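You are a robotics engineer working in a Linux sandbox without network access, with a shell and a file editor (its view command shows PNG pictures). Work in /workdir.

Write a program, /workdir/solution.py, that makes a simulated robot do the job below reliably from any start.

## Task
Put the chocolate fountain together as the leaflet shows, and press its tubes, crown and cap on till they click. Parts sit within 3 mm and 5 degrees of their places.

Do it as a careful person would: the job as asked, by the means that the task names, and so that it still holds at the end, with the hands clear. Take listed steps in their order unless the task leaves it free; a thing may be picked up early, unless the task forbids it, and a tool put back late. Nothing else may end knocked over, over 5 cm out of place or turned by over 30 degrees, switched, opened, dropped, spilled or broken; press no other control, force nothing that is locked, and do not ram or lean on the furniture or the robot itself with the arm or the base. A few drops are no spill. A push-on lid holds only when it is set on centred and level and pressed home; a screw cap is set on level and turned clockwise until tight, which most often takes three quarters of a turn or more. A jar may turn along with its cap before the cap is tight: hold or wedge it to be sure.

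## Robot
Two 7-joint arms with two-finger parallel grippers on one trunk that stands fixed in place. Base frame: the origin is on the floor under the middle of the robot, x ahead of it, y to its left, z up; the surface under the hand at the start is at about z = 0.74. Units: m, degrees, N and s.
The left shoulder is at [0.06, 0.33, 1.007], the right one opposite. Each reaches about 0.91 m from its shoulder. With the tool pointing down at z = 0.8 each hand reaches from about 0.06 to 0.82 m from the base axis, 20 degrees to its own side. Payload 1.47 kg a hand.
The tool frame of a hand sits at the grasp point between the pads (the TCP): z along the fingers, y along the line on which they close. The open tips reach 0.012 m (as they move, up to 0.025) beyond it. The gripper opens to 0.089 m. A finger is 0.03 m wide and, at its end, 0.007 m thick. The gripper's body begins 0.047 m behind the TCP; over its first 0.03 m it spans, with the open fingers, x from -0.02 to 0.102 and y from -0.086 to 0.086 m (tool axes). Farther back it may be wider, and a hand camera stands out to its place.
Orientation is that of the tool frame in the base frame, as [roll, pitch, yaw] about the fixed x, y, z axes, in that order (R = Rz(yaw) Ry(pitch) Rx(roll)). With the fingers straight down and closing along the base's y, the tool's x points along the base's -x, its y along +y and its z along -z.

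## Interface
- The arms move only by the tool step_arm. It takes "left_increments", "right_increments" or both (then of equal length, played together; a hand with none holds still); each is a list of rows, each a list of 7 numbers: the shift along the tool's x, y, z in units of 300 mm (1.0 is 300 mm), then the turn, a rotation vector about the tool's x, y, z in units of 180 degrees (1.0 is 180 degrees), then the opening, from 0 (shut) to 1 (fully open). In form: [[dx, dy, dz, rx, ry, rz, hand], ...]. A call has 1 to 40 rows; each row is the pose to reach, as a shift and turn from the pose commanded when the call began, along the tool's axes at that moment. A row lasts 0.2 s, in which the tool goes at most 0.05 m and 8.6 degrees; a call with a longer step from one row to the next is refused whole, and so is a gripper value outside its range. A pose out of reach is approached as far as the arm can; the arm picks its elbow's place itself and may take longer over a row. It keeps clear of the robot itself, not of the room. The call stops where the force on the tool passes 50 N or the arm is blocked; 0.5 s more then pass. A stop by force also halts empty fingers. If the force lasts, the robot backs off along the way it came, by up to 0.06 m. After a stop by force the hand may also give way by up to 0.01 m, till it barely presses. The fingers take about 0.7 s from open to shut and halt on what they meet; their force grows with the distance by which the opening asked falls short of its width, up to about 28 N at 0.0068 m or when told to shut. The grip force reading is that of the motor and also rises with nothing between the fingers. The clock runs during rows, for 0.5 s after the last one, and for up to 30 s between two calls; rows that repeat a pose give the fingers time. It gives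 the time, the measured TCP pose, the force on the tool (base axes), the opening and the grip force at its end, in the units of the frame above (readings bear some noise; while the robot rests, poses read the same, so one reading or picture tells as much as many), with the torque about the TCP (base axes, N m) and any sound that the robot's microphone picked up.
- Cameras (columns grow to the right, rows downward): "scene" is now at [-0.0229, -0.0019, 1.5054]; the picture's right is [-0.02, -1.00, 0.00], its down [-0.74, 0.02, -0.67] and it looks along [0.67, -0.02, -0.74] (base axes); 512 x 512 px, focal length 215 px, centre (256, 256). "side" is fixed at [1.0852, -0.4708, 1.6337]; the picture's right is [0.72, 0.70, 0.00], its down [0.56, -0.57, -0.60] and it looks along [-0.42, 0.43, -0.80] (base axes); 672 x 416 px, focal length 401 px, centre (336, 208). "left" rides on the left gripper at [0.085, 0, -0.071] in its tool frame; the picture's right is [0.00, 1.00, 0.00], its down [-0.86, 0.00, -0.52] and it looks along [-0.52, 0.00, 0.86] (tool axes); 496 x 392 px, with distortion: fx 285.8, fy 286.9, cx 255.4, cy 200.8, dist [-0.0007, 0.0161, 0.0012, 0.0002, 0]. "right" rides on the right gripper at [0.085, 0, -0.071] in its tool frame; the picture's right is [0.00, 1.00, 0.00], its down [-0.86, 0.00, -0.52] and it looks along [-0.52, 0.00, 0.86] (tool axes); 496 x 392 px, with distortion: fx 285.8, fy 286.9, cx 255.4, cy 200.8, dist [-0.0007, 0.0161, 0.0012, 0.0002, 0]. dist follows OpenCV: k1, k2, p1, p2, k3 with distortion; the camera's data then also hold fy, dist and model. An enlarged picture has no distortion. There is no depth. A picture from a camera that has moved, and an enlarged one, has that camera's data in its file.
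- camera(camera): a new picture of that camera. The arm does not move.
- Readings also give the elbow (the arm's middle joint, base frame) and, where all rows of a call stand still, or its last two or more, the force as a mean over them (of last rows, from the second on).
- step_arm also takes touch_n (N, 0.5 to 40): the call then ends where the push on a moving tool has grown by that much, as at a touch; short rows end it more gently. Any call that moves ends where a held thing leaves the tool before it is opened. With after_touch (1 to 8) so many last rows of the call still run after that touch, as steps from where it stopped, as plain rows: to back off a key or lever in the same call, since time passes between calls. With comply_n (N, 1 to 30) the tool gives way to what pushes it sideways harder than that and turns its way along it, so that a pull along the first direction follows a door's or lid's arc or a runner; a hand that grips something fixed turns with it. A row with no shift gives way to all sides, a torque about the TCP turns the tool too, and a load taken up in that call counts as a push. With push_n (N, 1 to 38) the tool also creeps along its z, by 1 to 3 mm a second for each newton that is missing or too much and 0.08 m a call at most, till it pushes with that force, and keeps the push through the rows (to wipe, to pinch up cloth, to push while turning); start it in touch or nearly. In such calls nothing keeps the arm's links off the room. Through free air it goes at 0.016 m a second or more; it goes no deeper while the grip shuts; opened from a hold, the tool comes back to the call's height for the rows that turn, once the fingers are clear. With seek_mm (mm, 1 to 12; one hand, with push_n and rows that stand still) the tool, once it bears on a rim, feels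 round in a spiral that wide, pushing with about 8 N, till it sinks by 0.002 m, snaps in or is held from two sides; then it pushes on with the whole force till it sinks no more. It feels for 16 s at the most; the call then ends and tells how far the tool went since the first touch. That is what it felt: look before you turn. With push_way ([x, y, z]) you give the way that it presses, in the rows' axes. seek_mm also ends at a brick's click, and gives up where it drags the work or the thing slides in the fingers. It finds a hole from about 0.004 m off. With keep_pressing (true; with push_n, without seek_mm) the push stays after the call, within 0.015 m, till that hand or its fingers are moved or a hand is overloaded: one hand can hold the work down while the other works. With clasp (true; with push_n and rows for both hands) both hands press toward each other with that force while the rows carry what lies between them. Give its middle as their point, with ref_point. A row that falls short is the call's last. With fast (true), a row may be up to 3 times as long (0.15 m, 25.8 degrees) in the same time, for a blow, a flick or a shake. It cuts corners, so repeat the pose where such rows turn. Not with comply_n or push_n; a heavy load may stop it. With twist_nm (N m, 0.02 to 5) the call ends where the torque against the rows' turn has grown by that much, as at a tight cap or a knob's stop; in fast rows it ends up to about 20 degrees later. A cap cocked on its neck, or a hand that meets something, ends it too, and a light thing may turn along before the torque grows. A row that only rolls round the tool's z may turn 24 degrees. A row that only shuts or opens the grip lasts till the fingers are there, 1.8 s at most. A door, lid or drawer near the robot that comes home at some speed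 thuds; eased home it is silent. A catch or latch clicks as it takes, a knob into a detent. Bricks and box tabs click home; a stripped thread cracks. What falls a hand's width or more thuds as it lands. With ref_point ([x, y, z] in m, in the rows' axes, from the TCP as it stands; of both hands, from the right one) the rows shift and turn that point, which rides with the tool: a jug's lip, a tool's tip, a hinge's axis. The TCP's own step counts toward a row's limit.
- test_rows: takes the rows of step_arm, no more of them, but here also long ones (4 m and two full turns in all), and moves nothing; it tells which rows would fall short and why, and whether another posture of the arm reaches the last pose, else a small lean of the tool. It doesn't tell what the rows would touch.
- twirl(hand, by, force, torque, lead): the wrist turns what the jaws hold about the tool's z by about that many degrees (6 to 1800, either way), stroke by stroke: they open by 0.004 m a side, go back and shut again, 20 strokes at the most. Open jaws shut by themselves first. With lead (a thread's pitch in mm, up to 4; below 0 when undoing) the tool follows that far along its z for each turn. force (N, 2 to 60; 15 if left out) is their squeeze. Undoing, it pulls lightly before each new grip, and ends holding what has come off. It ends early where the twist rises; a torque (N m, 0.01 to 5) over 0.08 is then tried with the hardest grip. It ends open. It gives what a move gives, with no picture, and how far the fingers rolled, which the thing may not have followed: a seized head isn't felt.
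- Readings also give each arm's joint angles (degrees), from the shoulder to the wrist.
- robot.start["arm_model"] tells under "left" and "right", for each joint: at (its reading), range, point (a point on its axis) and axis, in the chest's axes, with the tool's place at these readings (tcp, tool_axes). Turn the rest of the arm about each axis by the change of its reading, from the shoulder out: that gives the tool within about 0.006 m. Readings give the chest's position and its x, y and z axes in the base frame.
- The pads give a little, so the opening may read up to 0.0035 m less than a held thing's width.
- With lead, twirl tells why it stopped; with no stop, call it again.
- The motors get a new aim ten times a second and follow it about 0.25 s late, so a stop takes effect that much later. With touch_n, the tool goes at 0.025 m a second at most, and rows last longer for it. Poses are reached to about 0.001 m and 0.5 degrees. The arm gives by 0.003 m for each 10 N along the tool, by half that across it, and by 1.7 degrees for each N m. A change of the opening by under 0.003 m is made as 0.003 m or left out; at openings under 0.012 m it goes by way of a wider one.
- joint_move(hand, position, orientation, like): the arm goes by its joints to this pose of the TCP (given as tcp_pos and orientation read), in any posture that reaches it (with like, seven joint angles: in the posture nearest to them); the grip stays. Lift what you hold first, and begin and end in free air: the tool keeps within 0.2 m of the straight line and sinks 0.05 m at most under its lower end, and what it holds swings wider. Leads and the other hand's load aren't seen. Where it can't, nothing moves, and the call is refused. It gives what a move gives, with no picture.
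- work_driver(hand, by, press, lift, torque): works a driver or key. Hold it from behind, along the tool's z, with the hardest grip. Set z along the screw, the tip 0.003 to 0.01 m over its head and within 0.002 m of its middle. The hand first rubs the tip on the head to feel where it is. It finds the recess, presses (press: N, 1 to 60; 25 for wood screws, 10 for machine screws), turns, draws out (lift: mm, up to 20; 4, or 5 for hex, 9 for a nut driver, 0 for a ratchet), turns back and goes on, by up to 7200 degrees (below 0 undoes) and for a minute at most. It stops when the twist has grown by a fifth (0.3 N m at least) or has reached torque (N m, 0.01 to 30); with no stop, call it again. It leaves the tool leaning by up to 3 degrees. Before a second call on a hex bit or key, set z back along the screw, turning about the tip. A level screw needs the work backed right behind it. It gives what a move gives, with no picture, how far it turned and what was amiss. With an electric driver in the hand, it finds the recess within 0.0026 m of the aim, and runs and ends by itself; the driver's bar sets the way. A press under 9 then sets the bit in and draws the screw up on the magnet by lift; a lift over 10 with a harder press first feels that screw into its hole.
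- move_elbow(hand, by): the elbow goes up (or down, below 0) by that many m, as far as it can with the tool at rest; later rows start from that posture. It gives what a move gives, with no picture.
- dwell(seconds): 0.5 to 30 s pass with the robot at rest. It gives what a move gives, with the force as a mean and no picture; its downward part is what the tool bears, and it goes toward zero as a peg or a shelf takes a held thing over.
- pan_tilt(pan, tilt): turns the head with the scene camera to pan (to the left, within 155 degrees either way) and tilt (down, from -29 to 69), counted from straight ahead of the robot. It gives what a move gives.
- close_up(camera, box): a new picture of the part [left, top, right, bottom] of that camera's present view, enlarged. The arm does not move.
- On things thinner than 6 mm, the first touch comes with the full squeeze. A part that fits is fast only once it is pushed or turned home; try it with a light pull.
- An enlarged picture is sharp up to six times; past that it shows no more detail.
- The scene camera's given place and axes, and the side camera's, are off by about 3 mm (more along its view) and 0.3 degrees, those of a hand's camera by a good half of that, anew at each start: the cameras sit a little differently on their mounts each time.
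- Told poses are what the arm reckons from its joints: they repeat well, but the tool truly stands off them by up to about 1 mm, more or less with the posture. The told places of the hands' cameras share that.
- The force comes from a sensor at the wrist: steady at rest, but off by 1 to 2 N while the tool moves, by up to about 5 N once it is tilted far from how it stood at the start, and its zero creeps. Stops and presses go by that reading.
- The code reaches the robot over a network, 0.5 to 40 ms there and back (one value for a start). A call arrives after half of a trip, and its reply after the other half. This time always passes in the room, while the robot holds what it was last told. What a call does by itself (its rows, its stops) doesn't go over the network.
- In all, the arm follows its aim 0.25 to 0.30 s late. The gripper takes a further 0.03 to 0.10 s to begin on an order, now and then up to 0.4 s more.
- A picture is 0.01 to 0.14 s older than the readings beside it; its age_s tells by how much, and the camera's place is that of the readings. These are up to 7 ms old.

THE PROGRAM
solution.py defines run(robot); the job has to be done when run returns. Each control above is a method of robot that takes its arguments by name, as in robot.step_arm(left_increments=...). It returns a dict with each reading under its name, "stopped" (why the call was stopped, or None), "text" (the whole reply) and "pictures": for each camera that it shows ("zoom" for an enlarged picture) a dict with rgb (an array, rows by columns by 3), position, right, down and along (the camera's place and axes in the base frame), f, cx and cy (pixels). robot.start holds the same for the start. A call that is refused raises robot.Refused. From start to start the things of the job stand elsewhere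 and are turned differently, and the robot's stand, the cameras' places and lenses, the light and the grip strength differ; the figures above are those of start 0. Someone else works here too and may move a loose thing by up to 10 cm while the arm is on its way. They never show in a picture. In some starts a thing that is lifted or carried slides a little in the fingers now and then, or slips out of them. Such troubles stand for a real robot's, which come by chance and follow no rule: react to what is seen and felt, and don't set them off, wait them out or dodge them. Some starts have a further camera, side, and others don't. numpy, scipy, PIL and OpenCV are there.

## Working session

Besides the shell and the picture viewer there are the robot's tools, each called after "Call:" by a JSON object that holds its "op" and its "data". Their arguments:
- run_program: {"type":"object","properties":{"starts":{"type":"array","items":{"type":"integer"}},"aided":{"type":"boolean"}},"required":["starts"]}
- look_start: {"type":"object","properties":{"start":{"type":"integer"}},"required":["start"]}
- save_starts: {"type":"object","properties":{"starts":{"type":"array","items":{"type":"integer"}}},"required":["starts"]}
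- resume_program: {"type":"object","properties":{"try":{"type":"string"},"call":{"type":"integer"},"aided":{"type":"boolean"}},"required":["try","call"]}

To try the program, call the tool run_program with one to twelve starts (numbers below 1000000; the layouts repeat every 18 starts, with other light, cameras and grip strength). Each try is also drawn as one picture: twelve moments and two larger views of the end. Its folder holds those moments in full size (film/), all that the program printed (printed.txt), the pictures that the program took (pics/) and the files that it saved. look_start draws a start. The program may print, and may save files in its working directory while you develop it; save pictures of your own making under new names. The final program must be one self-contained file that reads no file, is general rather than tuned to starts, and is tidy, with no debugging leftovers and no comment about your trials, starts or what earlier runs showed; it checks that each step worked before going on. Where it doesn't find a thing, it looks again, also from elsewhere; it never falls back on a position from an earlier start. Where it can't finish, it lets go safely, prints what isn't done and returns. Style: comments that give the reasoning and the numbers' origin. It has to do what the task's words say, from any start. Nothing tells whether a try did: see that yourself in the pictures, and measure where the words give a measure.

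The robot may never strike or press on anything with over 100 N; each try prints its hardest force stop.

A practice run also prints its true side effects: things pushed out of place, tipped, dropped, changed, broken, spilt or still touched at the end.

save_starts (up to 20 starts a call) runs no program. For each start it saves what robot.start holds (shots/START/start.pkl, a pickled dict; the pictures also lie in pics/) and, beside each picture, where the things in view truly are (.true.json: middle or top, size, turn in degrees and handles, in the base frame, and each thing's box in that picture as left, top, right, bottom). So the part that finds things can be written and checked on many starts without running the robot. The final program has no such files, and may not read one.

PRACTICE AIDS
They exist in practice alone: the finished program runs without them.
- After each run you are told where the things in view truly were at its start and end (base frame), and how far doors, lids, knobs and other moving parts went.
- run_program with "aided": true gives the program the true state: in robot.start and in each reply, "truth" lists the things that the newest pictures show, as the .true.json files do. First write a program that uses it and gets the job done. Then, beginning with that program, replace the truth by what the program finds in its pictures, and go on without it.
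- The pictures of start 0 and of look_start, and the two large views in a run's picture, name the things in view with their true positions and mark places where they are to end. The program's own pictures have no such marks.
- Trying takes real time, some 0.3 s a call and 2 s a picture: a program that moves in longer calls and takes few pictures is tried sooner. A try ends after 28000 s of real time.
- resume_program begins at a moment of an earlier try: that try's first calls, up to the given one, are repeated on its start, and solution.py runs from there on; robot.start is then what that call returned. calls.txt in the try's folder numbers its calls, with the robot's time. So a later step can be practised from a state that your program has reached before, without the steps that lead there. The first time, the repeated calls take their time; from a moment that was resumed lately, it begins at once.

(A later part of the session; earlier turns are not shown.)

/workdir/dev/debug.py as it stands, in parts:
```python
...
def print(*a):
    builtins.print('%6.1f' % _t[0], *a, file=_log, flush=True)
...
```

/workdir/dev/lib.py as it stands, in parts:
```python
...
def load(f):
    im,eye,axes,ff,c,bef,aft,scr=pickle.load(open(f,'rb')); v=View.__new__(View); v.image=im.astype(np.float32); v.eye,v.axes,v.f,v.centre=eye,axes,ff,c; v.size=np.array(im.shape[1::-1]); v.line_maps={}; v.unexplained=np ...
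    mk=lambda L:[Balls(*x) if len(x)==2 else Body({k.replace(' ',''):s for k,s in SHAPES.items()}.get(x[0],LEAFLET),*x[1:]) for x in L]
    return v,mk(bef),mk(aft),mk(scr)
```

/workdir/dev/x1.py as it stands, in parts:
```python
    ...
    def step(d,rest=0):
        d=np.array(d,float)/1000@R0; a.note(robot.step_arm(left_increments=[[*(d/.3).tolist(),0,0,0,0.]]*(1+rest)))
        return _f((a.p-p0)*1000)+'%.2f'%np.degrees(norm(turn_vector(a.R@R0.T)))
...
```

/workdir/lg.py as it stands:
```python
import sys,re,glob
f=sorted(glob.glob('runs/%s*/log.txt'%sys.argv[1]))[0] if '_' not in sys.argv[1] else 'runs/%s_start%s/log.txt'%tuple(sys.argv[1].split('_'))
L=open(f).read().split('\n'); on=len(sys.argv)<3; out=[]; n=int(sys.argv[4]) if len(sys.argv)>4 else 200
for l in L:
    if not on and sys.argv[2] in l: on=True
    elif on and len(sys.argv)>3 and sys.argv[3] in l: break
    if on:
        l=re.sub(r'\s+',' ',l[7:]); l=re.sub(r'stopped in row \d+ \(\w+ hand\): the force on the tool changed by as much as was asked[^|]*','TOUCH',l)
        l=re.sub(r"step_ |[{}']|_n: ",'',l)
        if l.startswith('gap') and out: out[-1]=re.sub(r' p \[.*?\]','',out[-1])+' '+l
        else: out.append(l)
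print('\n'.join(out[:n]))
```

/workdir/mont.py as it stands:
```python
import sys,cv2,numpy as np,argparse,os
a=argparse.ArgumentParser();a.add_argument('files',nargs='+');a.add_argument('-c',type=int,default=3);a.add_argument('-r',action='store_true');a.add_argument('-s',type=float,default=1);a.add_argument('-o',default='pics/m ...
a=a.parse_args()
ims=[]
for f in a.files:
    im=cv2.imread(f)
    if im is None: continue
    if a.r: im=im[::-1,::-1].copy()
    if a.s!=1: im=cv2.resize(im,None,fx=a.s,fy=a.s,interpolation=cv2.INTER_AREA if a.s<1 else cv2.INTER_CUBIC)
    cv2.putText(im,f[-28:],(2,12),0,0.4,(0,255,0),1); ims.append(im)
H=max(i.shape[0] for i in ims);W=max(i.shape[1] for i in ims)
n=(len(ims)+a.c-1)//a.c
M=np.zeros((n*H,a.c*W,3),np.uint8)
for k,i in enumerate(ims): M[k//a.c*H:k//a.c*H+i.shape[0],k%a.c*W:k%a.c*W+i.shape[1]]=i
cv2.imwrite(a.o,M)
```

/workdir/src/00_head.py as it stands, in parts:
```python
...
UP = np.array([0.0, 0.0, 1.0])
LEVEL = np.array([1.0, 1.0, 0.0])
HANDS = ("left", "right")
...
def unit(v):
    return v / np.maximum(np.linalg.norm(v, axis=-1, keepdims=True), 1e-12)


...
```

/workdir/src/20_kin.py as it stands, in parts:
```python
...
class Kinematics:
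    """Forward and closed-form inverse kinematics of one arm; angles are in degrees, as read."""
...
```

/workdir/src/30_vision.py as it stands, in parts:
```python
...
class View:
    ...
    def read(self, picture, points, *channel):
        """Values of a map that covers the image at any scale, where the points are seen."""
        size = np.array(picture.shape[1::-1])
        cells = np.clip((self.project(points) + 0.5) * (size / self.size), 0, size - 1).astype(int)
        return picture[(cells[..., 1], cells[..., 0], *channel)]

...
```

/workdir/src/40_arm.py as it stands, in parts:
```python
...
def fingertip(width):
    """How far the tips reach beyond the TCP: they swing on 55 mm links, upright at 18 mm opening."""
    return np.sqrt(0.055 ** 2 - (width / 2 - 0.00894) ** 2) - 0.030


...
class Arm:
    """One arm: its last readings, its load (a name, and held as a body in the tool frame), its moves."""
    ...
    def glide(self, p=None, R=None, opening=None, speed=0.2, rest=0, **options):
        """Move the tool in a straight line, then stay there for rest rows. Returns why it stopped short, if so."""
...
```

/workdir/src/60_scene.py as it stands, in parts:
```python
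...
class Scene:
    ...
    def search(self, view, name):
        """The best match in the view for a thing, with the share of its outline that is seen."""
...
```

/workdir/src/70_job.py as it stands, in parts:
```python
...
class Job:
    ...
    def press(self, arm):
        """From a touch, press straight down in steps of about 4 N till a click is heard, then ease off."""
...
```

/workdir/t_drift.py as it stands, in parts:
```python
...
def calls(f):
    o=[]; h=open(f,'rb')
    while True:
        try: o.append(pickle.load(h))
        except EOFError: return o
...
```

```bash
cd /workdir && c() { sed -E 's/stopped in row [0-9]+ \([a-z]+ hand\): //; s/the force on the tool changed by as much as was asked[^|]*/TOUCH/; s/the (left|right) tool went since the first touch/went/; s/; the commanded pose.*//; s/ +/ /g; s/step_ //' | cut -c1-200; }; for s in 200 205 206 209; do echo "--- $s"; grep -B7 -A4 seek_mm runs/019_start$s/log.txt | c; done; echo; python3 lg.py 019_209 'press_down crown' 'look_around' | c | tail -22;  grep -B6 -A4 "isn't seen in" runs/019_start206/log.txt | c
```

```text
--- 200
 330.7 #235 l [84.0 -0.9 2.0] {'touch_n': 5} p [418.6 162.2 1037.5] F [0.5 -0.5 0.0] w 37.2 
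 330.7 v80 see_load shorttube share 0.78 n 200 shift [0.4 0.3 -0.0] turn 0.0
 330.7 v81 see_load shorttube share 0.79 n 200 shift [0.4 0.3 -0.0] turn 0.1
 330.7 v82 fountain_error base share 0.66 n 100 shift [-0.7 2.7 2.4] turn 0.0
 332.0 #238 l [7.9 0.3 2.8] {'touch_n': 5} p [418.8 164.5 1029.4] F [0.4 0.1 0.2] w 37.2 
 332.9 #239 l [7.9 0.6 0.4] {'touch_n': 5} p [417.7 165.5 1021.6] F [0.5 -0.3 0.2] w 37.2 
 334.1 #240 l [22.1 -0.8 -0.2] {'touch_n': 5} p [417.8 164.6 1016.6] F [0.8 0.0 0.2] w 37.2 TOUCH
 352.0 #241 l [0.0 0.0 0.0] {'push_n': 8, 'seek_mm': 4} p [418.4 163.8 1006.0] F [1.3 -2.8 8.3] w 37.2 went: [0.0006, -0.0005, -0.0003]
 352.0 v83 see_load shorttube share 0.37 n 145 shift [-0.3 -0.8 0.9] turn 0.3
 352.0 v84 see_load shorttube share 0.52 n 146 shift [-0.4 -0.5 0.7] turn 1.7
 353.3 #243 l [7.7 -0.7 1.1] {'touch_n': 5} p [418.5 164.3 1005.4] F [1.0 -1.0 -1.1] w 36.8 heard: snap | TOUCH
 353.3 == press
--- 205
 236.9 #164 l [130.3 -0.4 55.1] {'touch_n': 5} p [430.9 59.1 996.1] F [2.0 0.4 -1.5] w 44.1 
 236.9 v59 see_load mediumtube share 0.82 n 163 shift [0.2 -0.1 -0.3] turn 0.1
 236.9 v60 see_load mediumtube share 0.83 n 163 shift [0.2 -0.1 -0.3] turn 0.1
 236.9 v61 fountain_error base share 0.69 n 136 shift [0.9 -1.4 0.8] turn 0.0
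 238.2 #167 l [6.8 1.1 2.7] {'touch_n': 5} p [432.2 58.3 989.4] F [2.1 0.5 -1.4] w 44.1 
 239.1 #168 l [7.9 -0.4 3.5] {'touch_n': 5} p [431.1 58.7 980.3] F [2.3 0.1 -1.4] w 44.1 
 240.3 #169 l [20.0 0.5 8.0] {'touch_n': 5} p [431.7 58.8 975.2] F [1.9 0.3 -1.4] w 44.1 TOUCH
 258.0 #170 l [0.0 0.0 0.0] {'push_n': 8, 'seek_mm': 4} p [433.2 57.2 964.0] F [3.9 0.9 6.5] w 44.1 went: [0.0013, -0.0009, -0.0006]
 258.0 v62 see_load mediumtube share 0.86 n 165 shift [-0.3 0.2 0.7] turn 0.5
 258.0 v63 see_load mediumtube share 0.84 n 165 shift [-0.3 0.2 0.7] turn 0.6
 258.0 == press
 259.5 #172 l [1.8 -0.0 0.8] p [433.1 57.2 963.9] F [3.5 1.7 9.3] w 44.1 
--- 206
 300.1 #231 r [84.2 1.4 -0.3] {'touch_n': 5} p [494.2 69.7 1036.1] F [0.1 0.4 -0.4] w 37.6 
 300.1 v83 see_load shorttube share 0.86 n 201 shift [-0.3 0.2 -0.1] turn 0.0
 300.1 v84 see_load shorttube share 0.86 n 201 shift [-0.3 0.2 -0.1] turn 0.0
 300.1 v85 fountain_error base share 0.77 n 106 shift [3.4 -1.4 1.5] turn 0.0
 301.4 #234 r [7.7 -2.0 4.4] {'touch_n': 5} p [497.9 67.8 1028.1] F [-0.1 0.5 -0.5] w 37.6 
 302.3 #235 r [7.7 0.2 0.9] {'touch_n': 5} p [498.8 69.1 1020.7] F [-1.9 -0.1 0.4] w 37.6 
 303.4 #236 r [22.3 -1.2 0.2] {'touch_n': 5} p [499.8 68.2 1016.3] F [-0.9 0.0 0.4] w 37.6 TOUCH
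 321.6 #237 r [0.0 0.0 0.0] {'push_n': 8, 'seek_mm': 4} p [501.1 72.6 1004.5] F [-5.7 -4.5 8.0] w 37.3 went: [0.002, 0.0035, -0.0003]
 321.6 v86 see_load shorttube share 0.37 n 109 shift [-1.5 -0.6 -1.7] turn 0.2
 321.6 v87 see_load shorttube share 0.59 n 130 shift [-1.2 -0.6 1.0] turn 3.6
 322.9 #239 r [8.2 -4.0 -2.5] {'touch_n': 5} p [500.8 70.8 1003.8] F [-3.4 -1.3 1.6] w 37.3 TOUCH
 322.9 == press
--- 209
 284.9 #187 l [135.4 1.2 40.5] {'touch_n': 5} p [611.2 128.1 994.5] F [-0.4 0.0 -0.5] w 42.2 
 284.9 v65 see_load mediumtube share 0.50 n 167 shift [-0.6 -0.5 -2.9] turn 0.4
 284.9 v66 see_load mediumtube share 0.85 n 159 shift [-0.7 -0.8 -2.1] turn 2.6
 284.9 v67 fountain_error base share 0.63 n 152 shift [0.2 -0.2 0.5] turn 0.0
 286.1 #190 l [4.9 0.3 1.3] {'touch_n': 5} p [612.1 128.8 989.3] F [-0.5 0.2 -0.7] w 42.2 
 286.9 #191 l [7.2 -0.3 3.4] {'touch_n': 5} p [610.6 127.7 981.5] F [-0.3 0.0 -0.7] w 42.2 
 288.1 #192 l [21.1 0.7 6.7] {'touch_n': 5} p [611.5 127.7 975.3] F [-0.9 0.3 -0.8] w 42.2 TOUCH
 306.0 #193 l [0.0 0.0 0.0] {'push_n': 8, 'seek_mm': 4} p [604.8 126.5 965.3] F [8.8 -3.7 7.3] w 42.2 went: [-0.0069, -0.0009, 0.0005]
 306.0 v68 see_load mediumtube share 0.38 n 149 shift [0.3 0.9 1.8] turn 0.3
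 306.0 v69 see_load mediumtube share 0.88 n 171 shift [0.6 1.5 0.8] turn 3.3
 306.0 == press
 307.4 #195 l [1.9 -0.1 0.6] p [604.5 126.8 965.3] F [8.9 -4.2 9.3] w 42.2 

#336 joint l dq 3 p [597.8 163.2 1151.5] F [0.1 -0.3 0.1] w 43.2 [-29 11 40 83 21 78 107] 
 v116 fountain_error base share 0.67 n 527 shift [-0.1 -0.4 1.5] turn 0.0
 v117 fountain_error base share 0.52 n 454 shift [-0.1 0.3 2.0] turn 0.0
#339 l [-7.5 -0.1 87.1] touch_n: 3 p [605.7 114.3 1079.3] F [0.2 -0.2 0.1] w 43.2 
#340 l [3.6 0.5 7.6] touch_n: 3 p [606.1 113.1 1071.6] F [0.0 -0.6 0.7] w 43.2 
#341 l [5.8 0.3 9.0] touch_n: 3 p [607.2 113.5 1066.6] F [0.0 -0.3 1.0] w 43.2 TOUCH
== press
#342 l [1.0 0.0 1.7] p [607.2 113.5 1066.4] F [-0.1 -0.3 3.1] w 43.2 
#343 l [1.0 -0.0 1.7] p [607.5 113.4 1066.1] F [-0.7 -0.2 5.7] w 43.2 
#344 l [1.0 -0.1 1.7] p [607.4 113.4 1065.8] F [-0.5 0.0 8.4] w 43.5 
#345 l [1.1 -0.1 1.7] p [607.2 113.7 1065.6] F [0.2 -0.7 9.8] w 43.5 
#346 l [0.9 0.0 1.8] p [607.3 113.5 1065.4] F [0.1 -0.1 12.4] w 44.2 
#347 l [1.0 0.0 1.7] p [610.0 114.6 1063.4] F [2.3 -0.2 10.5] w 36.8 
#348 l [1.0 0.4 1.8] p [610.1 114.1 1061.9] F [4.0 -0.7 11.8] w 42.9 
#349 l [0.8 0.7 1.9] p [610.8 114.4 1060.9] F [4.2 -0.2 13.4] w 45.1 
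#350 l [0.9 0.8 1.8] p [612.2 114.6 1059.9] F [4.6 -0.2 13.7] w 45.4 
#351 l [0.9 0.8 1.8] p [614.1 115.4 1062.2] F [0.0 0.2 4.3] w 44.2 the held thing left the tool
#352 l [-0.8 0.1 -1.4] p [614.4 115.4 1062.5] F [-0.3 0.1 3.0] w 43.2 
#353 l [-5.0 0.3 -8.7] p [614.4 114.3 1071.5] F [0.4 -0.2 0.0] w 42.2 
#354 l [3.9 -5.4 -94.9] p [598.4 163.7 1151.7] F [0.6 -0.6 0.0] w 42.9 
 v118 see_on_fountain crown share 0.88 n 202 shift [-0.9 -0.4 1.8] turn 0.2
!! SETBACK in press_down the crown doesnt click
 350.5 #261 r [-0.8 -0.5 28.0] {'touch_n': 5} p [870.0 -171.2 795.0] F [0.0 -0.3 0.1] w 59.2 
 351.5 #262 r [-0.6 1.2 11.0] {'touch_n': 5} p [878.4 -170.7 788.2] F [0.4 -0.2 0.2] w 59.2 
 352.8 #263 r [0.0 0.0 0.0] p [878.5 -170.7 788.6] F [0.6 -0.1 0.1] w 46.4 
 354.6 #264 r [-56.5 -0.1 -56.7] p [878.9 -170.8 869.0] F [0.3 -0.2 0.6] w 17.3 the held thing left the tool
 354.6 v91 see_load smalltier share 0.08 n 143 shift [-2.7 0.9 1.9] turn 0.1
 354.6 v92 see_load smalltier share 0.15 n 97 shift [5.9 -1.6 1.2] turn 5.7
 354.6 !! SETBACK in pick the small tier isn't seen in the hand
 356.2 #266 r [0.0 0.0 0.0] p [878.7 -170.7 868.9] F [0.2 -0.2 0.2] w 0.0 
 356.2 == let_go
 357.3 #267 r [0.0 0.0 0.0] p [878.7 -170.7 868.9] F [0.2 -0.2 0.2] w 12.1 
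 359.0 #268 r [0.0 0.0 -100.0] p [808.9 -158.5 939.2] F [0.3 -0.1 0.6] w 12.1 
```

```bash
cd /workdir && cat > presses.py <<'E'
import sys,glob,re,pickle,numpy as np
from scipy.spatial.transform import Rotation as Ro
for d in sorted(glob.glob('runs/%s*'%sys.argv[1])):
    f=open(d+'/calls.pkl','rb'); C={}
    try:
        while 1: c=pickle.load(f); C[c[0]]=c
    except EOFError: pass
    L=open(d+'/log.txt').read().split('\n'); out=[]; name=''
    for i,l in enumerate(L):
        m=re.search(r'== (put|press_down) (.*)',l)
        if m: name=m.group(2)
        if l.endswith('== press'):
            rows=[]
            for k in L[i+1:]:
                m=re.search(r'#(\d+) step.* p \[(.*?)\] F \[(.*?)\] w (\S+)(.*)',k)
                if not m: break
                rows.append((int(m.group(1)),np.array(m.group(2).split(),float),np.array(m.group(3).split(),float),float(m.group(4)),'snap' in k))
                if 'snap' in k: break
            R=Ro.from_euler('xyz',C[rows[0][0]][6],degrees=True).as_matrix(); lean=np.degrees(np.arctan2(-R[2,0],-R[2,2]))
            out.append('%s %.0f: %.0fN side%.0f dw%.1f%s'%(name[:3],lean,max(r[2][2] for r in rows),max(np.hypot(*r[2][:2]) for r in rows),rows[-1][3]-rows[0][3],'' if rows[-1][4] else ' NO'))
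    print(d[14:],' | '.join(out))
E
python3 presses.py '01[89]'
```

```text
0 lon 52: 20N side5 dw0.0 | med -90: 32N side14 dw0.0 | sho 90: 28N side3 dw0.0 | cro -0: 16N side5 dw-2.8 | cap -0: 14N side1 dw0.0
1 lon 45: 32N side4 dw0.0
2 lon 53: 23N side3 dw-0.3 | med 83: 22N side3 dw0.0 | sho 88: 24N side3 dw0.0
3 lon -75: 21N side3 dw-0.6 | med 75: 22N side4 dw-0.3 | sho 90: 13N side3 dw0.0 | cro 30: 13N side1 dw0.0 | cap 30: 18N side1 dw0.0
4 lon 60: 21N side2 dw-0.6 | med 68: 22N side3 dw0.0 | sho 90: 29N side3 dw-0.3 | cro 30: 20N side3 dw-0.6 | cap -30: 18N side1 dw0.0
5 lon 45: 24N side3 dw0.0 | med 82: 21N side3 dw0.0 | sho 88: 24N side3 dw0.0 | cro -0: 24N side3 dw-2.1 | cap 0: 15N side1 dw0.0
199 lon 45: 29N side4 dw-0.9 | med -90: 22N side3 dw0.0 | sho 90: 21N side2 dw0.6 | cro -0: 16N side3 dw1.8 | cap 30: 41N side1 dw0.0
200 lon 52: 24N side3 dw0.0 | med 82: 22N side2 dw0.0 | sho 89: -0N side2 dw0.0 NO | cro -0: 31N side4 dw-1.6 | cap -0: 15N side0 dw0.0
204 lon -75: 26N side3 dw0.0 | med 53: 29N side4 dw0.0 | sho 90: 27N side4 dw0.0 | cro 0: 23N side3 dw-1.2 | cap 30: 41N side2 dw0.0 NO | cap 30: 41N side2 dw0.0 NO
205 lon 60: 24N side3 dw-0.7 | med 68: 21N side4 dw0.0 | sho 90: 31N side5 dw-0.3 | cro -0: 24N side4 dw-2.4 | cap -0: 23N side1 dw0.0
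206 lon 50: 21N side3 dw0.0 | med 83: 23N side2 dw0.0 | sho 92: 20N side9 dw0.0 | cro -0: 23N side4 dw-1.3
207 lon 61: 16N side4 dw0.0 | med 76: 17N side1 dw0.0 | sho 90: 28N side3 dw0.0 | cro 31: 23N side3 dw-8.8 | cap 30: 38N side2 dw0.0
208 lon -67: 28N side4 dw0.0 | med 68: 24N side5 dw0.0 | sho -105: 12N side5 dw0.0 | cro 0: 22N side4 dw-2.2
209 lon 53: 16N side3 dw0.0 | med 72: 21N side11 dw0.0 | sho 97: 28N side3 dw0.0 | cro 30: 14N side5 dw-0.3 NO | cro 30: 25N side7 dw2.2 | cap 30: 15N side1 dw0.0
```

```bash
cd /workdir && for s in 199 207; do python3 lg.py 019_$s 'put cap' 'zzz' | grep -v joint | sed -E 's/^(#[0-9]+) [lr] \[[^]]*\]/\1/' | cut -c1-110; done; python3 mont.py -c 3 -s 0.5 runs/019_start199/v13[5679]*.jpg runs/019_start207/v14[68]*.jpg
```

```text
== put cap
 v130 see_load cap share 0.75 n 161 shift [-0.0 0.2 0.4] turn 0.2
 v131 see_load cap share 0.73 n 160 shift [-0.1 0.2 0.4] turn 1.1
 v132 fountain_error base share 0.65 n 15 shift [1.8 -3.5 -0.1] turn 0.0
 v133 fountain_error base share 0.65 n 15 shift [1.9 -3.5 -0.1] turn 0.0
#451 p [518.3 -14.3 1093.5] F [1.3 -0.8 0.7] w 17.7 
#452 touch_n: 5 p [518.1 -14.5 1092.5] F [1.3 -0.4 0.7] w 17.7 
 v134 see_load cap share 0.75 n 161 shift [0.1 -0.2 -0.1] turn 0.2
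 v135 see_load cap share 0.74 n 161 shift [0.0 -0.2 -0.1] turn 1.0
 v136 fountain_error base share 0.80 n 155 shift [1.0 -0.6 1.5] turn 0.0
#455 touch_n: 5 p [518.1 -13.6 1084.1] F [1.2 -0.4 0.4] w 17.7 
#456 touch_n: 5 p [519.3 -15.1 1076.1] F [1.2 -0.6 1.0] w 17.7 
#457 touch_n: 5 p [519.1 -15.5 1063.9] F [1.3 -0.5 1.2] w 17.7 TOUCH
== let_go
#458 p [519.2 -14.4 1064.0] F [1.1 -0.7 0.7] w 29.7 
#459 p [420.2 -14.3 1077.5] F [1.4 -0.8 0.4] w 29.7 
 v137 see_on_fountain cap share 0.68 n 133 shift [0.6 -0.1 2.8] turn 0.2
== press_down cap
#461 p [420.3 -14.3 1077.5] F [1.3 -0.8 0.4] w 0.0 
 v138 fountain_error base share 0.63 n 585 shift [0.8 -1.1 -0.1] turn 0.0
 v139 fountain_error base share 0.54 n 485 shift [0.2 -0.2 0.9] turn 0.0
#466 touch_n: 3 p [539.0 -15.8 1107.5] F [0.4 -0.2 0.3] w 0.0 
#467 touch_n: 3 p [539.6 -14.9 1098.1] F [0.5 -0.4 0.3] w 0.0 
#468 touch_n: 3 p [540.1 -15.2 1094.1] F [-0.1 -0.3 1.0] w 0.0 TOUCH
== press
#469 p [539.8 -15.6 1094.0] F [0.3 -0.4 3.7] w 0.0 
#470 p [539.4 -16.4 1093.9] F [0.0 -0.2 6.4] w 0.0 
#471 p [539.9 -16.6 1093.8] F [0.3 -0.1 9.0] w 0.0 
#472 p [539.7 -16.8 1093.7] F [0.4 -0.1 11.7] w 0.0 
#473 p [539.2 -16.8 1093.6] F [0.3 0.0 14.8] w 0.0 
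#474 p [539.4 -16.8 1093.4] F [0.3 -0.1 17.1] w 0.0 
#475 p [539.5 -17.3 1093.3] F [0.2 0.0 19.6] w 0.0 
#476 p [539.7 -17.3 1092.7] F [0.4 0.0 21.4] w 0.0 
#477 p [539.9 -17.4 1092.6] F [0.4 -0.2 23.7] w 0.0 
#478 p [539.4 -17.6 1092.6] F [0.8 -0.2 26.3] w 0.0 
#479 p [539.9 -18.1 1092.6] F [0.7 0.4 28.8] w 0.0 
#480 p [540.2 -18.1 1092.6] F [0.3 0.0 31.2] w 0.0 
#481 p [540.0 -18.3 1092.5] F [0.5 0.4 34.2] w 0.0 
#482 p [539.7 -18.2 1092.5] F [0.5 0.4 36.9] w 0.0 
#483 p [539.9 -18.0 1092.4] F [0.7 -0.2 38.1] w 0.0 
#484 p [540.0 -18.3 1092.1] F [0.2 1.3 41.1] w 0.0 heard: snap
#485 p [540.3 -16.7 1092.6] F [0.1 -0.3 15.8] w 0.0 
#486 p [541.0 -14.5 1092.9] F [-0.2 -0.7 2.4] w 0.0 
#487 p [497.6 9.6 1178.5] F [0.1 -0.5 0.1] w 0.0 
The fountain is together.

== put cap
 v140 see_load cap share 0.74 n 161 shift [-0.0 0.3 0.6] turn 0.2
 v141 see_load cap share 0.71 n 161 shift [-0.0 0.2 0.7] turn 1.2
 v142 fountain_error base share 0.61 n 783 shift [3.8 -0.8 -2.6] turn 0.0
#430 p [686.2 -110.6 1092.2] F [-0.5 0.2 0.0] w 17.6 
 v143 see_load cap share 0.72 n 160 shift [-0.2 0.1 -0.6] turn 0.2
 v144 see_load cap share 0.70 n 161 shift [-0.2 -0.0 -0.6] turn 1.0
 v145 fountain_error base share 0.85 n 90 shift [-1.4 0.4 0.9] turn 0.0
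#433 touch_n: 5 p [685.0 -108.4 1084.8] F [-0.6 0.2 0.1] w 17.6 
#434 touch_n: 5 p [686.5 -108.5 1077.3] F [-0.3 0.4 0.3] w 17.6 
#435 touch_n: 5 p [685.5 -107.9 1063.8] F [-0.5 0.0 1.4] w 17.6 TOUCH
== let_go
#436 p [685.5 -107.9 1063.7] F [-0.4 0.2 0.2] w 29.6 
#437 p [667.7 -206.5 1078.2] F [-0.5 0.3 0.2] w 29.6 
 v146 see_on_fountain cap share 0.70 n 132 shift [0.0 0.9 2.0] turn 0.2
== press_down cap
#439 p [667.8 -206.4 1078.2] F [-0.4 0.3 0.3] w 0.0 
 v147 fountain_error base share 0.72 n 579 shift [0.9 0.7 0.7] turn 0.0
 v148 fountain_error base share 0.55 n 468 shift [0.7 -0.2 1.0] turn 0.0
#444 touch_n: 3 p [689.2 -88.2 1108.0] F [-0.2 0.1 0.1] w 0.0 
#445 touch_n: 3 p [688.7 -88.8 1098.5] F [-0.1 0.4 0.1] w 0.0 
#446 touch_n: 3 p [688.8 -88.6 1093.7] F [-0.4 0.2 0.4] w 0.0 TOUCH
== press
#447 p [688.8 -88.6 1093.6] F [-0.3 0.0 2.9] w 0.0 
#448 p [689.1 -88.4 1093.5] F [-0.4 0.2 5.2] w 0.0 
#449 p [689.3 -88.2 1093.5] F [-0.5 0.1 7.2] w 0.0 
#450 p [689.8 -88.5 1093.5] F [-0.6 0.2 9.2] w 0.0 
#451 p [689.1 -88.5 1093.4] F [-0.4 0.1 11.1] w 0.0 
#452 p [689.5 -88.2 1093.4] F [-0.6 0.1 12.2] w 0.0 
#453 p [689.5 -88.1 1093.3] F [-0.5 0.1 15.0] w 0.0 
#454 p [689.9 -87.9 1093.2] F [-0.7 0.0 16.8] w 0.0 
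#455 p [689.7 -88.4 1093.1] F [-0.7 0.1 17.7] w 0.0 
#456 p [689.8 -88.0 1093.1] F [-0.8 0.1 19.8] w 0.0 
#457 p [689.9 -88.4 1093.0] F [-0.7 0.1 21.7] w 0.0 
#458 p [689.4 -88.4 1092.7] F [-0.5 0.3 23.2] w 0.0 
#459 p [689.7 -88.4 1092.4] F [-0.5 0.5 25.4] w 0.0 
#460 p [689.5 -87.8 1092.4] F [-0.5 0.4 27.4] w 0.0 
#461 p [689.4 -87.9 1092.3] F [-0.4 0.4 29.1] w 0.0 
#462 p [689.5 -87.9 1092.3] F [-0.6 0.4 31.3] w 0.0 
#463 p [689.7 -87.8 1092.3] F [-0.6 0.3 33.3] w 0.0 
#464 p [689.9 -87.7 1092.2] F [-0.7 0.3 34.4] w 0.0 
#465 p [689.4 -87.5 1092.2] F [-0.6 0.3 37.7] w 0.0 
#466 p [690.4 -88.0 1092.6] F [-1.8 -0.9 3.5] w 0.0 heard: snap | stops so far: 1 | stopped in row 3 (right ha
#467 p [690.1 -88.0 1092.7] F [-1.0 -0.4 1.4] w 0.0 stops so far: 1
#468 p [690.3 -87.9 1101.9] F [-0.3 0.2 0.1] w 0.0 stops so far: 1
#469 p [665.0 -132.5 1180.0] F [-0.4 0.1 0.1] w 0.0 stops so far: 1
The fountain is together.
```

View /workdir/pics/m.png

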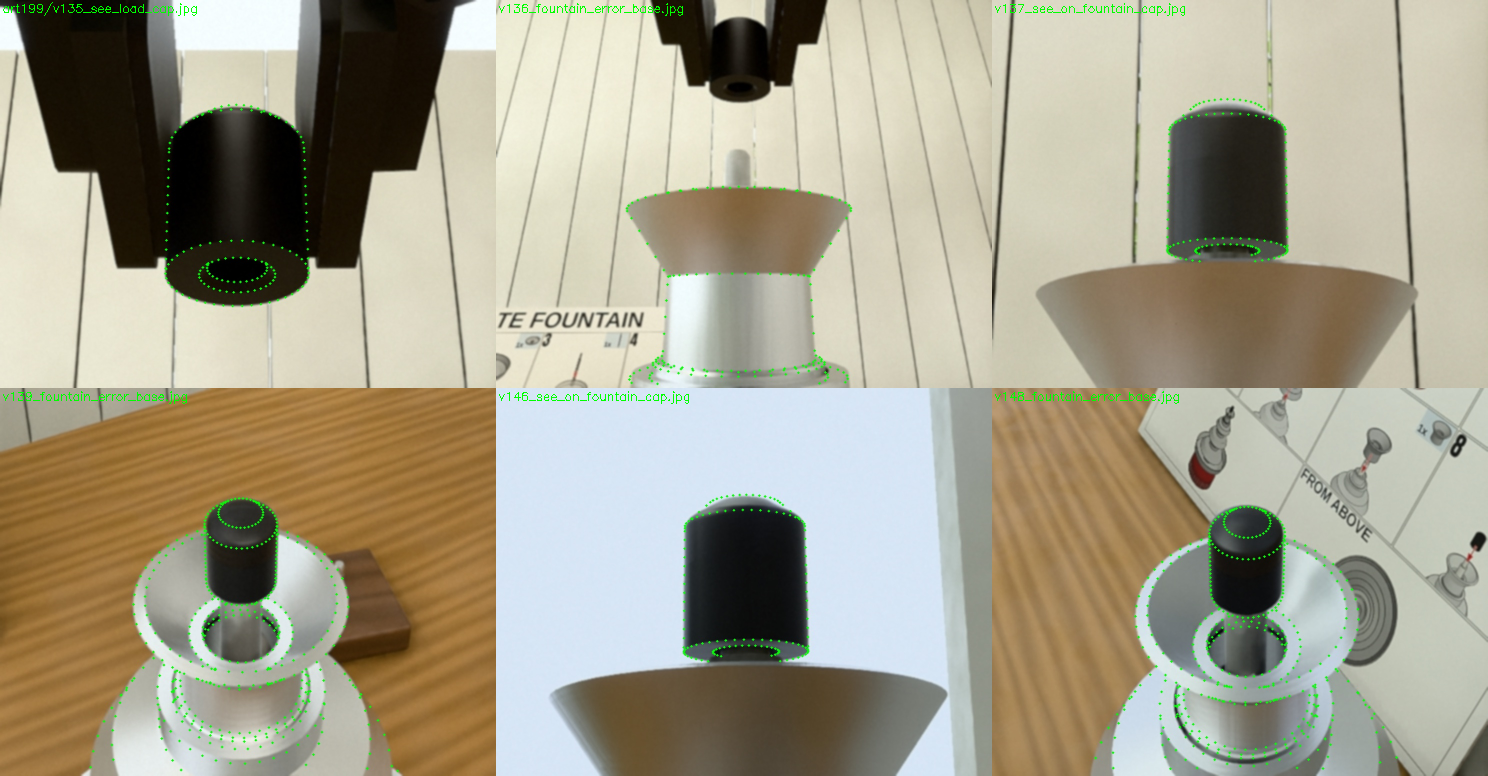

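```bash
cd /workdir && grep -A1 '#466' runs/019_start207/log.txt | cut -c90-400; grep -E '#46[56] ' runs/019_start199/log.txt | cut -c1-120; grep -n -E '^ *(45[89]|46[0-8])' runs/019_start199/calls.txt | cut -c1-80; cat > dev/x4.py <<'E'
def _run(robot):
    job=Job(robot); arm=min(job.arms,key=lambda a:a.width)
    way=unit(arm.R[:,2]*LEVEL)
    arm.glide(arm.p+0.01*UP+OFF*way); p=arm.p
    for d in (.01,.02,.03):
        if arm.glide(p-d*UP,touch_n=3): break
    job.press(arm)
    builtins.print([l.split('F [')[1].split(']')[0].split()[2] for l in open('log.txt') if 'F [' in l])
OFF=-0.003
E
./build.sh dev/x4.py; cat build.sh
```

```text
 snap | stops so far: 1 | stopped in row 3 (right hand): the arm was blocked; the commanded pose is now the measured one
ps so far: 1
 613.9 #466 step_ l [-7.2 -1.2 87.1] {'touch_n': 3} p [539.0 -15.8 1107.5] F [0.4 -0.2 0.3] w 0.0  
458:458 603.0 s step_arm
459:459 604.7 s step_arm
460:460 604.7 s close_up
461:461 605.8 s step_arm
462:462 607.4 s joint_move
463:463 609.0 s joint_move
464:464 609.0 s close_up
465:465 609.5 s close_up
466:466 613.9 s step_arm
467:467 614.8 s step_arm
468:468 615.8 s step_arm
1769 solution.py
#!/bin/sh
cd /workdir; if [ "$1" = final ]; then cat src/*.py > solution.py; else cat src/*.py dev/debug.py $1 > solution.py; fi; python3 -m py_compile solution.py && wc -l solution.py
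```

```bash
cd /workdir && sed -i 's|    job=Job(robot);|    robot.start={**robot.start}; Kinematics.__init__=lambda *a:None; Scene.__init__=lambda *a:None\n    job=Job(robot);|' dev/x4.py && ./build.sh dev/x4.py
```

```text
1770 solution.py
```

Call:
{"op": "resume_program", "data": {"try": "019_start199", "call": 466}}

```text
start 199: the program ran to its end; ended at 618 s after 4 calls; force stops 0; side effects: choc cap is still touched; picture: runs/020_start199/film.png
truly, at the start (base frame, m): fountain base middle [0.538, -0.014, 0.802], turned -180.0 degrees; fountain basin middle [0.6, 0.2, 0.758], turned -90.0 degrees; auger middle [0.737, -0.208, 0.873], turned -106.0 degrees; large tier middle [0.523, -0.2, 0.759], turned -74.0 degrees; medium tier middle [0.502, -0.516, 0.757], turned -122.0 degrees; small tier middle [0.809, -0.344, 0.756], turned -58.0 degrees; long tower tube middle [0.693, 0.03, 0.768], turned 76.0 degrees; medium tower tube middle [0.76, 0.251, 0.766], turned -166.0 degrees; short tower tube middle [0.737, 0.391, 0.762], turned -159.0 degrees; crown middle [0.785, -0.505, 0.756], turned -114.0 degrees; auger cap middle [0.682, -0.048, 0.749], turned 99.0 degrees
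truly, at the end (base frame, m): fountain base middle [0.538, -0.014, 0.802], turned -180.0 degrees; fountain basin middle [0.539, -0.014, 0.838], turned -133.0 degrees; auger middle [0.538, -0.014, 0.944], turned -54.0 degrees; large tier middle [0.539, -0.015, 0.877], turned -74.0 degrees; medium tier middle [0.539, -0.015, 0.937], turned -79.0 degrees; small tier middle [0.539, -0.015, 0.986], turned 9.0 degrees; long tower tube middle [0.539, -0.014, 0.87], turned 168.0 degrees; medium tower tube middle [0.539, -0.014, 0.934], turned 73.0 degrees; short tower tube middle [0.539, -0.014, 0.987], turned 60.0 degrees; crown middle [0.539, -0.014, 1.021], turned -54.0 degrees; auger cap middle [0.538, -0.015, 1.054], turned -154.0 degrees; auger stand middle [0.737, -0.208, 0.766], turned -106.0 degrees
                                             ^^^^^^^^^^^^^^^^^
AttributeError: 'Scene' object has no attribute 'things'

t 618 cpu 0 clicks 0 seeks 0
```

```bash
cd /workdir && cat > dev/x4.py <<'E'
def _run(robot):
    Kinematics.__init__=lambda *a:None
    arm=min((Arm(robot,h) for h in HANDS),key=lambda a:a.width)
    way=unit(arm.R[:,2]*LEVEL); side=arm.R[:,1]; p0=arm.p; R=arm.R
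    for a,b in ((2,0),(0,2),(0,-2),(-2,0),(-4,0)):
        p=p0+(a*way+b*side)/1000
        arm.glide(p+.005*UP,R)
        for d in (.007,.02):
            if arm.glide(p-d*UP,R,touch_n=3): break
        z=arm.p; out=[]
        while arm.force[2]<27 and not arm.clicks:
            arm.glide(arm.p-.002*UP,rest=2); out.append('%.0f:%.1f'%(arm.force[2],(z-arm.p)[2]*1000))
        builtins.print(a,b,'at %.1f %.1f %.1f'%((z-p0)@way*1000,(z-p0)@side*1000,z[2]*1000),*out,arm.clicks)
        arm.glide(p,R)
        if arm.clicks: break
E
./build.sh dev/x4.py
```

```text
1775 solution.py
```

Call:
{"op": "resume_program", "data": {"try": "019_start199", "call": 466}}

```text
start 199: the program ran to its end; ended at 662 s after 45 calls; force stops 0; side effects: choc cap is still touched; picture: runs/021_start199/film.png
truly, at the start (base frame, m): fountain base middle [0.538, -0.014, 0.802], turned -180.0 degrees; fountain basin middle [0.6, 0.2, 0.758], turned -90.0 degrees; auger middle [0.737, -0.208, 0.873], turned -106.0 degrees; large tier middle [0.523, -0.2, 0.759], turned -74.0 degrees; medium tier middle [0.502, -0.516, 0.757], turned -122.0 degrees; small tier middle [0.809, -0.344, 0.756], turned -58.0 degrees; long tower tube middle [0.693, 0.03, 0.768], turned 76.0 degrees; medium tower tube middle [0.76, 0.251, 0.766], turned -166.0 degrees; short tower tube middle [0.737, 0.391, 0.762], turned -159.0 degrees; crown middle [0.785, -0.505, 0.756], turned -114.0 degrees; auger cap middle [0.682, -0.048, 0.749], turned 99.0 degrees
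truly, at the end (base frame, m): fountain base middle [0.538, -0.014, 0.802], turned -180.0 degrees; fountain basin middle [0.539, -0.014, 0.838], turned -133.0 degrees; auger middle [0.538, -0.013, 0.944], turned -54.0 degrees; large tier middle [0.539, -0.015, 0.877], turned -74.0 degrees; medium tier middle [0.539, -0.015, 0.937], turned -79.0 degrees; small tier middle [0.539, -0.014, 0.986], turned 9.0 degrees; long tower tube middle [0.539, -0.014, 0.87], turned 168.0 degrees; short tower tube middle [0.538, -0.014, 0.987], turned 60.0 degrees; crown middle [0.538, -0.014, 1.021], turned -54.0 degrees; auger cap middle [0.537, -0.013, 1.053], turned -157.0 degrees; auger stand middle [0.737, -0.208, 0.766], turned -106.0 degrees
2 0 at 2.4 0.6 1094.1 4:0.1 6:0.1 9:0.2 11:0.2 14:0.7 17:0.8 18:1.4 21:1.8 24:1.7 25:1.8 28:1.8 0
0 2 at 0.4 2.8 1094.1 3:0.3 6:0.4 8:0.3 12:0.4 13:0.5 16:0.6 19:0.9 21:1.1 23:1.6 26:1.6 28:1.6 0
0 -2 at 0.8 -1.0 1094.2 3:0.3 6:0.2 9:0.3 12:0.5 13:0.6 16:0.7 18:0.9 20:1.7 22:1.7 25:1.8 28:1.9 0
t 662 cpu 0 clicks 1 seeks 0
```

```bash
cd /workdir && cat > dev/x4.py <<'E'
def _run(robot):
    Kinematics.__init__=lambda *a:None
    arm=min((Arm(robot,h) for h in HANDS),key=lambda a:a.width)
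    way=unit(arm.R[:,2]*LEVEL); side=arm.R[:,1]; p0=arm.p; R=arm.R
    for k,(a,b) in enumerate(((2,0),(-2,0),(-4,0))):
        p=p0+(a*way+b*side)/1000
        arm.glide(p+.005*UP,R)
        for d in (.007,.02):
            if arm.glide(p-d*UP,R,touch_n=3): break
        z=arm.p; out=[]
        shot=lambda t:cv2.imwrite('c%d_%s.png'%(k,t),robot.close_up(camera=arm.hand,box=[195,255,315,350])['pictures']['zoom']['rgb'][::-1,::-1,::-1])
        shot('a')
        while arm.force[2]<27 and not arm.clicks:
            arm.glide(arm.p-.002*UP,rest=2); out.append('%.0f:%.1f'%(arm.force[2],(z-arm.p)[2]*1000))
        shot('b')
        builtins.print(a,b,'at %.1f %.1f %.1f'%((z-p0)@way*1000,(z-p0)@side*1000,z[2]*1000),*out,arm.clicks,'end %.1f %.1f'%((arm.p-p0)@way*1000,(arm.p-p0)@side*1000))
        arm.glide(p,R)
        if arm.clicks: break
E
./build.sh dev/x4.py
```

```text
1778 solution.py
```

Call:
{"op": "resume_program", "data": {"try": "019_start199", "call": 466}}

```text
start 199: the program ran to its end; ended at 645 s after 33 calls; force stops 0; side effects: choc cap is still touched; picture: runs/022_start199/film.png
truly, at the start (base frame, m): fountain base middle [0.538, -0.014, 0.802], turned -180.0 degrees; fountain basin middle [0.6, 0.2, 0.758], turned -90.0 degrees; auger middle [0.737, -0.208, 0.873], turned -106.0 degrees; large tier middle [0.523, -0.2, 0.759], turned -74.0 degrees; medium tier middle [0.502, -0.516, 0.757], turned -122.0 degrees; small tier middle [0.809, -0.344, 0.756], turned -58.0 degrees; long tower tube middle [0.693, 0.03, 0.768], turned 76.0 degrees; medium tower tube middle [0.76, 0.251, 0.766], turned -166.0 degrees; short tower tube middle [0.737, 0.391, 0.762], turned -159.0 degrees; crown middle [0.785,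 -0.505, 0.756], turned -114.0 degrees; auger cap middle [0.682, -0.048, 0.749], turned 99.0 degrees
truly, at the end (base frame, m): fountain base middle [0.538, -0.014, 0.802], turned -180.0 degrees; fountain basin middle [0.539, -0.014, 0.838], turned -133.0 degrees; auger middle [0.538, -0.013, 0.944], turned -54.0 degrees; large tier middle [0.539, -0.015, 0.877], turned -74.0 degrees; medium tier middle [0.539, -0.014, 0.937], turned -79.0 degrees; small tier middle [0.539, -0.014, 0.986], turned 9.0 degrees; long tower tube middle [0.539, -0.014, 0.87], turned 168.0 degrees; short tower tube middle [0.539, -0.014, 0.987], turned 60.0 degrees; crown middle [0.539, -0.014, 1.021], turned -54.0 degrees; auger cap middle [0.538, -0.012, 1.053], turned -154.0 degrees; auger stand middle [0.737, -0.208, 0.766], turned -106.0 degrees
2 0 at 2.1 1.2 1094.2 4:0.5 6:0.6 8:0.4 11:0.5 14:0.6 16:0.6 18:0.9 21:1.7 24:1.8 25:1.6 28:1.6 0 end 2.7 -1.6
-2 0 at -1.9 -0.7 1094.1 4:0.2 6:0.3 9:0.4 12:0.5 13:0.5 17:0.6 19:0.7 21:0.7 24:1.0 25:1.8 1 end -1.4 -2.1
t 645 cpu 0 clicks 1 seeks 0
```

```bash
cd /workdir && python3 mont.py -c 4 -s 0.8 runs/022_start199/c*.png
```

```text
(no output)
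```

View /workdir/pics/m.png

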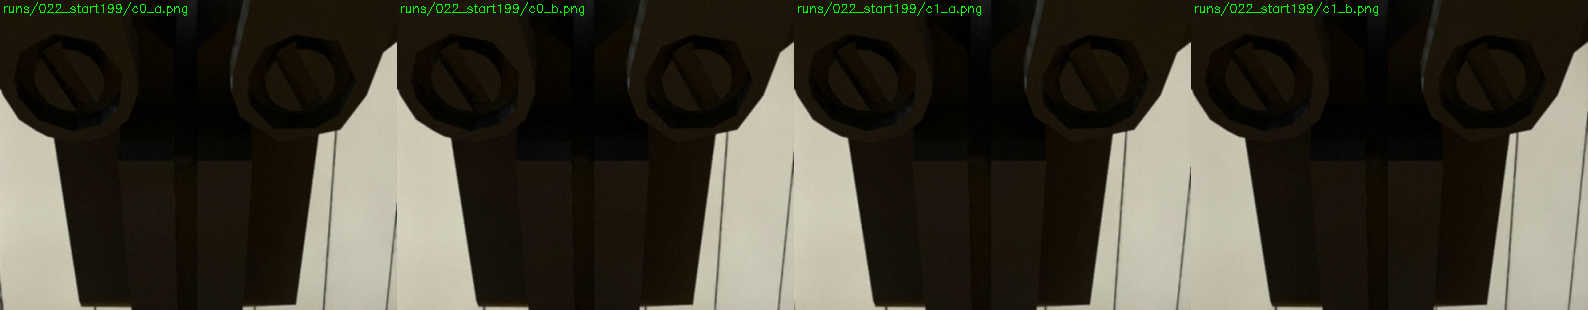

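```bash
cd /workdir && grep -E '^3(3[7-9]|40) ' runs/019_start209/calls.txt; grep -E '#339 ' runs/019_start209/log.txt | cut -c1-60; cat > dev/x4.py <<'E'
def _run(robot):
    Kinematics.__init__=lambda *a:None
    arm=Arm(robot,'left'); p0=arm.p; R=arm.R
    for w in (32,36,40,44,48,52,56):
        p=p0+(fingertip(.043)-fingertip(w/1000))*R[:,2]
        arm.glide(p+.003*UP,R,opening=w/1000)
        for d in (.009,.022):
            if arm.glide(p-d*UP,R,touch_n=2,speed=.01): break
        builtins.print(w,'%.1f side %.1f z %.1f'%(arm.width*1000,(arm.p-p)@R[:,1]*1000,(arm.p-p)[2]*1000),(arm.force@R).round(1),end='; ')
        if w==44: cv2.imwrite('c.png',robot.close_up(camera=arm.hand,box=[150,50,360,215])['pictures']['zoom']['rgb'][::-1,::-1,::-1])
        arm.glide(p,R)
E
./build.sh dev/x4.py
```

```text
337 480.3 s close_up
338 480.8 s close_up
339 485.1 s step_arm
340 486.1 s step_arm
 485.1 #339 step_ l [-7.5 -0.1 87.1] {'touch_n': 3} p [605.7
1771 solution.py
```

Call:
{"op": "resume_program", "data": {"try": "019_start209", "call": 339}}

```text
start 209: the program ran to its end; ended at 522 s after 29 calls; force stops 0; side effects: none; picture: runs/023_start209/film.png
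truly, at the start (base frame, m): fountain base middle [0.606, 0.114, 0.802], turned -89.0 degrees; fountain basin middle [0.587, 0.451, 0.758], turned 179.0 degrees; auger middle [0.69, -0.088, 0.873], turned -78.0 degrees; large tier middle [0.415, -0.099, 0.759], turned 119.0 degrees; medium tier middle [0.443, -0.303, 0.757], turned -147.0 degrees; small tier middle [0.739, -0.212, 0.756], turned -3.0 degrees; long tower tube middle [0.816, 0.044, 0.768], turned 25.0 degrees; medium tower tube middle [0.775, 0.288, 0.766], turned 103.0 degrees; short tower tube middle [0.685, 0.266, 0.762], turned -55.0 degrees; crown middle [0.605, -0.331, 0.756], turned 36.0 degrees; auger cap middle [0.49, 0.112, 0.749], turned -140.0 degrees; auger stand middle [0.69, -0.088, 0.766], turned -78.0 degrees
truly, at the end (base frame, m): fountain base middle [0.606, 0.114, 0.802], turned -89.0 degrees; fountain basin middle [0.605, 0.115, 0.838], turned 146.0 degrees; auger middle [0.606, 0.114, 0.944], turned -37.0 degrees; large tier middle [0.605, 0.115, 0.877], turned 165.0 degrees; medium tier middle [0.606, 0.115, 0.937], turned -124.0 degrees; small tier middle [0.605, 0.115, 0.986], turned 7.0 degrees; long tower tube middle [0.605, 0.115, 0.87], turned -171.0 degrees; medium tower tube middle [0.605, 0.115, 0.934], turned 54.0 degrees; short tower tube middle [0.605, 0.115, 0.987], turned 26.0 degrees; crown middle [0.605, 0.115, 1.022], turned 96.0 degrees; auger cap middle [0.355, 0.08, 0.749], turned -178.0 degrees; auger stand middle [0.69, -0.088, 0.766], turned -78.0 degrees
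32 32.0 side 0.0 z -15.9 [-0.5  0.  -0.2]; 36 35.8 side -0.3 z -13.1 [-0.9  0.1 -0.5]; 40 40.0 side 0.3 z -12.7 [-0.9  0.3 -0.5]; 44 44.2 side 0.2 z -12.6 [-0.9  0.3 -0.4]; 48 48.0 side -0.1 z -12.8 [-0.4 -0.  -0.2]; 52 51.8 side 0.1 z -13.7 [-0.7  0.  -0.6]; 56 56.0 side 0.1 z -22.3 [-0.4  0.2  0. ]; t 522 cpu 0 clicks 0 seeks 0
```

View /workdir/runs/023_start209/c.png

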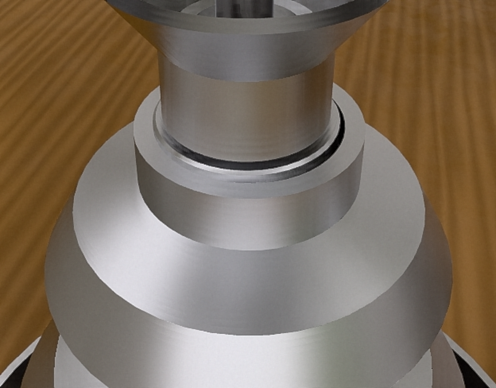

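```bash
cd /workdir && for f in runs/01[89]*/log.txt; do awk '/press_down crown/{a=1} a&&/== press$/{b=1;next} b&&/step_/{match($0,/F \[[^]]*\] w [0-9.]+/); split(substr($0,RSTART+3,RLENGTH-3),x,/[] ]+/); printf "%d:%s ",x[3],x[5]} b&&(/snap/||/SETBACK/){print ""; a=b=0}' $f; done
```

```text
2:43.1 5:43.1 8:43.7 11:43.7 12:44.0 15:40.3 
2:43.1 5:43.1 7:43.1 8:43.7 10:43.7 12:44.0 11:43.1 
2:43.5 5:43.5 7:43.5 9:44.1 10:44.1 9:42.0 2:38.4 5:38.4 6:44.7 9:42.3 11:42.3 14:42.3 16:42.9 17:42.9 19:42.9 
2:43.0 4:43.0 7:43.7 9:44.1 11:43.7 15:39.5 17:39.9 18:39.9 20:40.3 23:40.9 
2:42.9 5:42.9 7:43.2 10:43.5 11:43.5 14:44.1 15:44.7 
4:43.6 7:43.6 10:43.9 12:43.6 15:43.9 19:46.4 24:41.2 25:41.2 28:41.6 30:42.0 
3:42.9 5:42.9 7:43.3 9:43.7 11:43.7 13:44.1 17:43.3 20:41.3 21:41.3 23:41.7 
4:43.7 7:44.1 14:43.0 15:41.3 18:41.3 21:41.3 24:41.3 
2:43.2 5:43.2 8:43.6 11:43.6 12:43.9 17:43.6 18:41.6 20:41.9 22:41.9 
3:43.2 5:43.5 7:43.5 9:43.5 10:43.5 12:44.0 5:44.5 5:44.8 5:41.6 8:41.9 10:41.9 11:41.9 13:42.4 15:42.4 17:42.9 19:42.9 21:43.2 22:43.2 4:34.4 
3:43.1 6:43.1 9:43.5 13:40.9 17:40.9 20:40.9 21:40.9 
3:43.2 5:43.2 8:43.5 9:43.5 12:44.2 10:36.8 11:42.9 13:45.1 13:45.4 4:44.2 3:43.2 0:42.2 0:42.9 
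3:42.9 5:42.9 7:42.9 10:43.2 12:43.5 15:43.5 16:43.5 18:44.2 16:43.2 17:41.6 19:40.3 14:41.3 16:41.6 20:41.6 22:41.6 25:45.1 
```

```bash
cd /workdir && cat > dev/x4.py <<'E'
def _run(robot):
    Kinematics.__init__=lambda *a:None
    arm=Arm(robot,'left'); p=arm.p; R=arm.R
    for d in (.009,.022):
        if arm.glide(p-d*UP,R,touch_n=3): break
    while arm.force[2]<36:
        s=arm.glide(arm.p-.002*UP,opening=arm.width,rest=2)
        builtins.print('%.0f:%.1f%s'%(arm.force[2],arm.width*1000,'!'*arm.clicks),end=' ')
        if s: break
    arm.glide(p,R)
E
./build.sh dev/x4.py
```

```text
1770 solution.py
```

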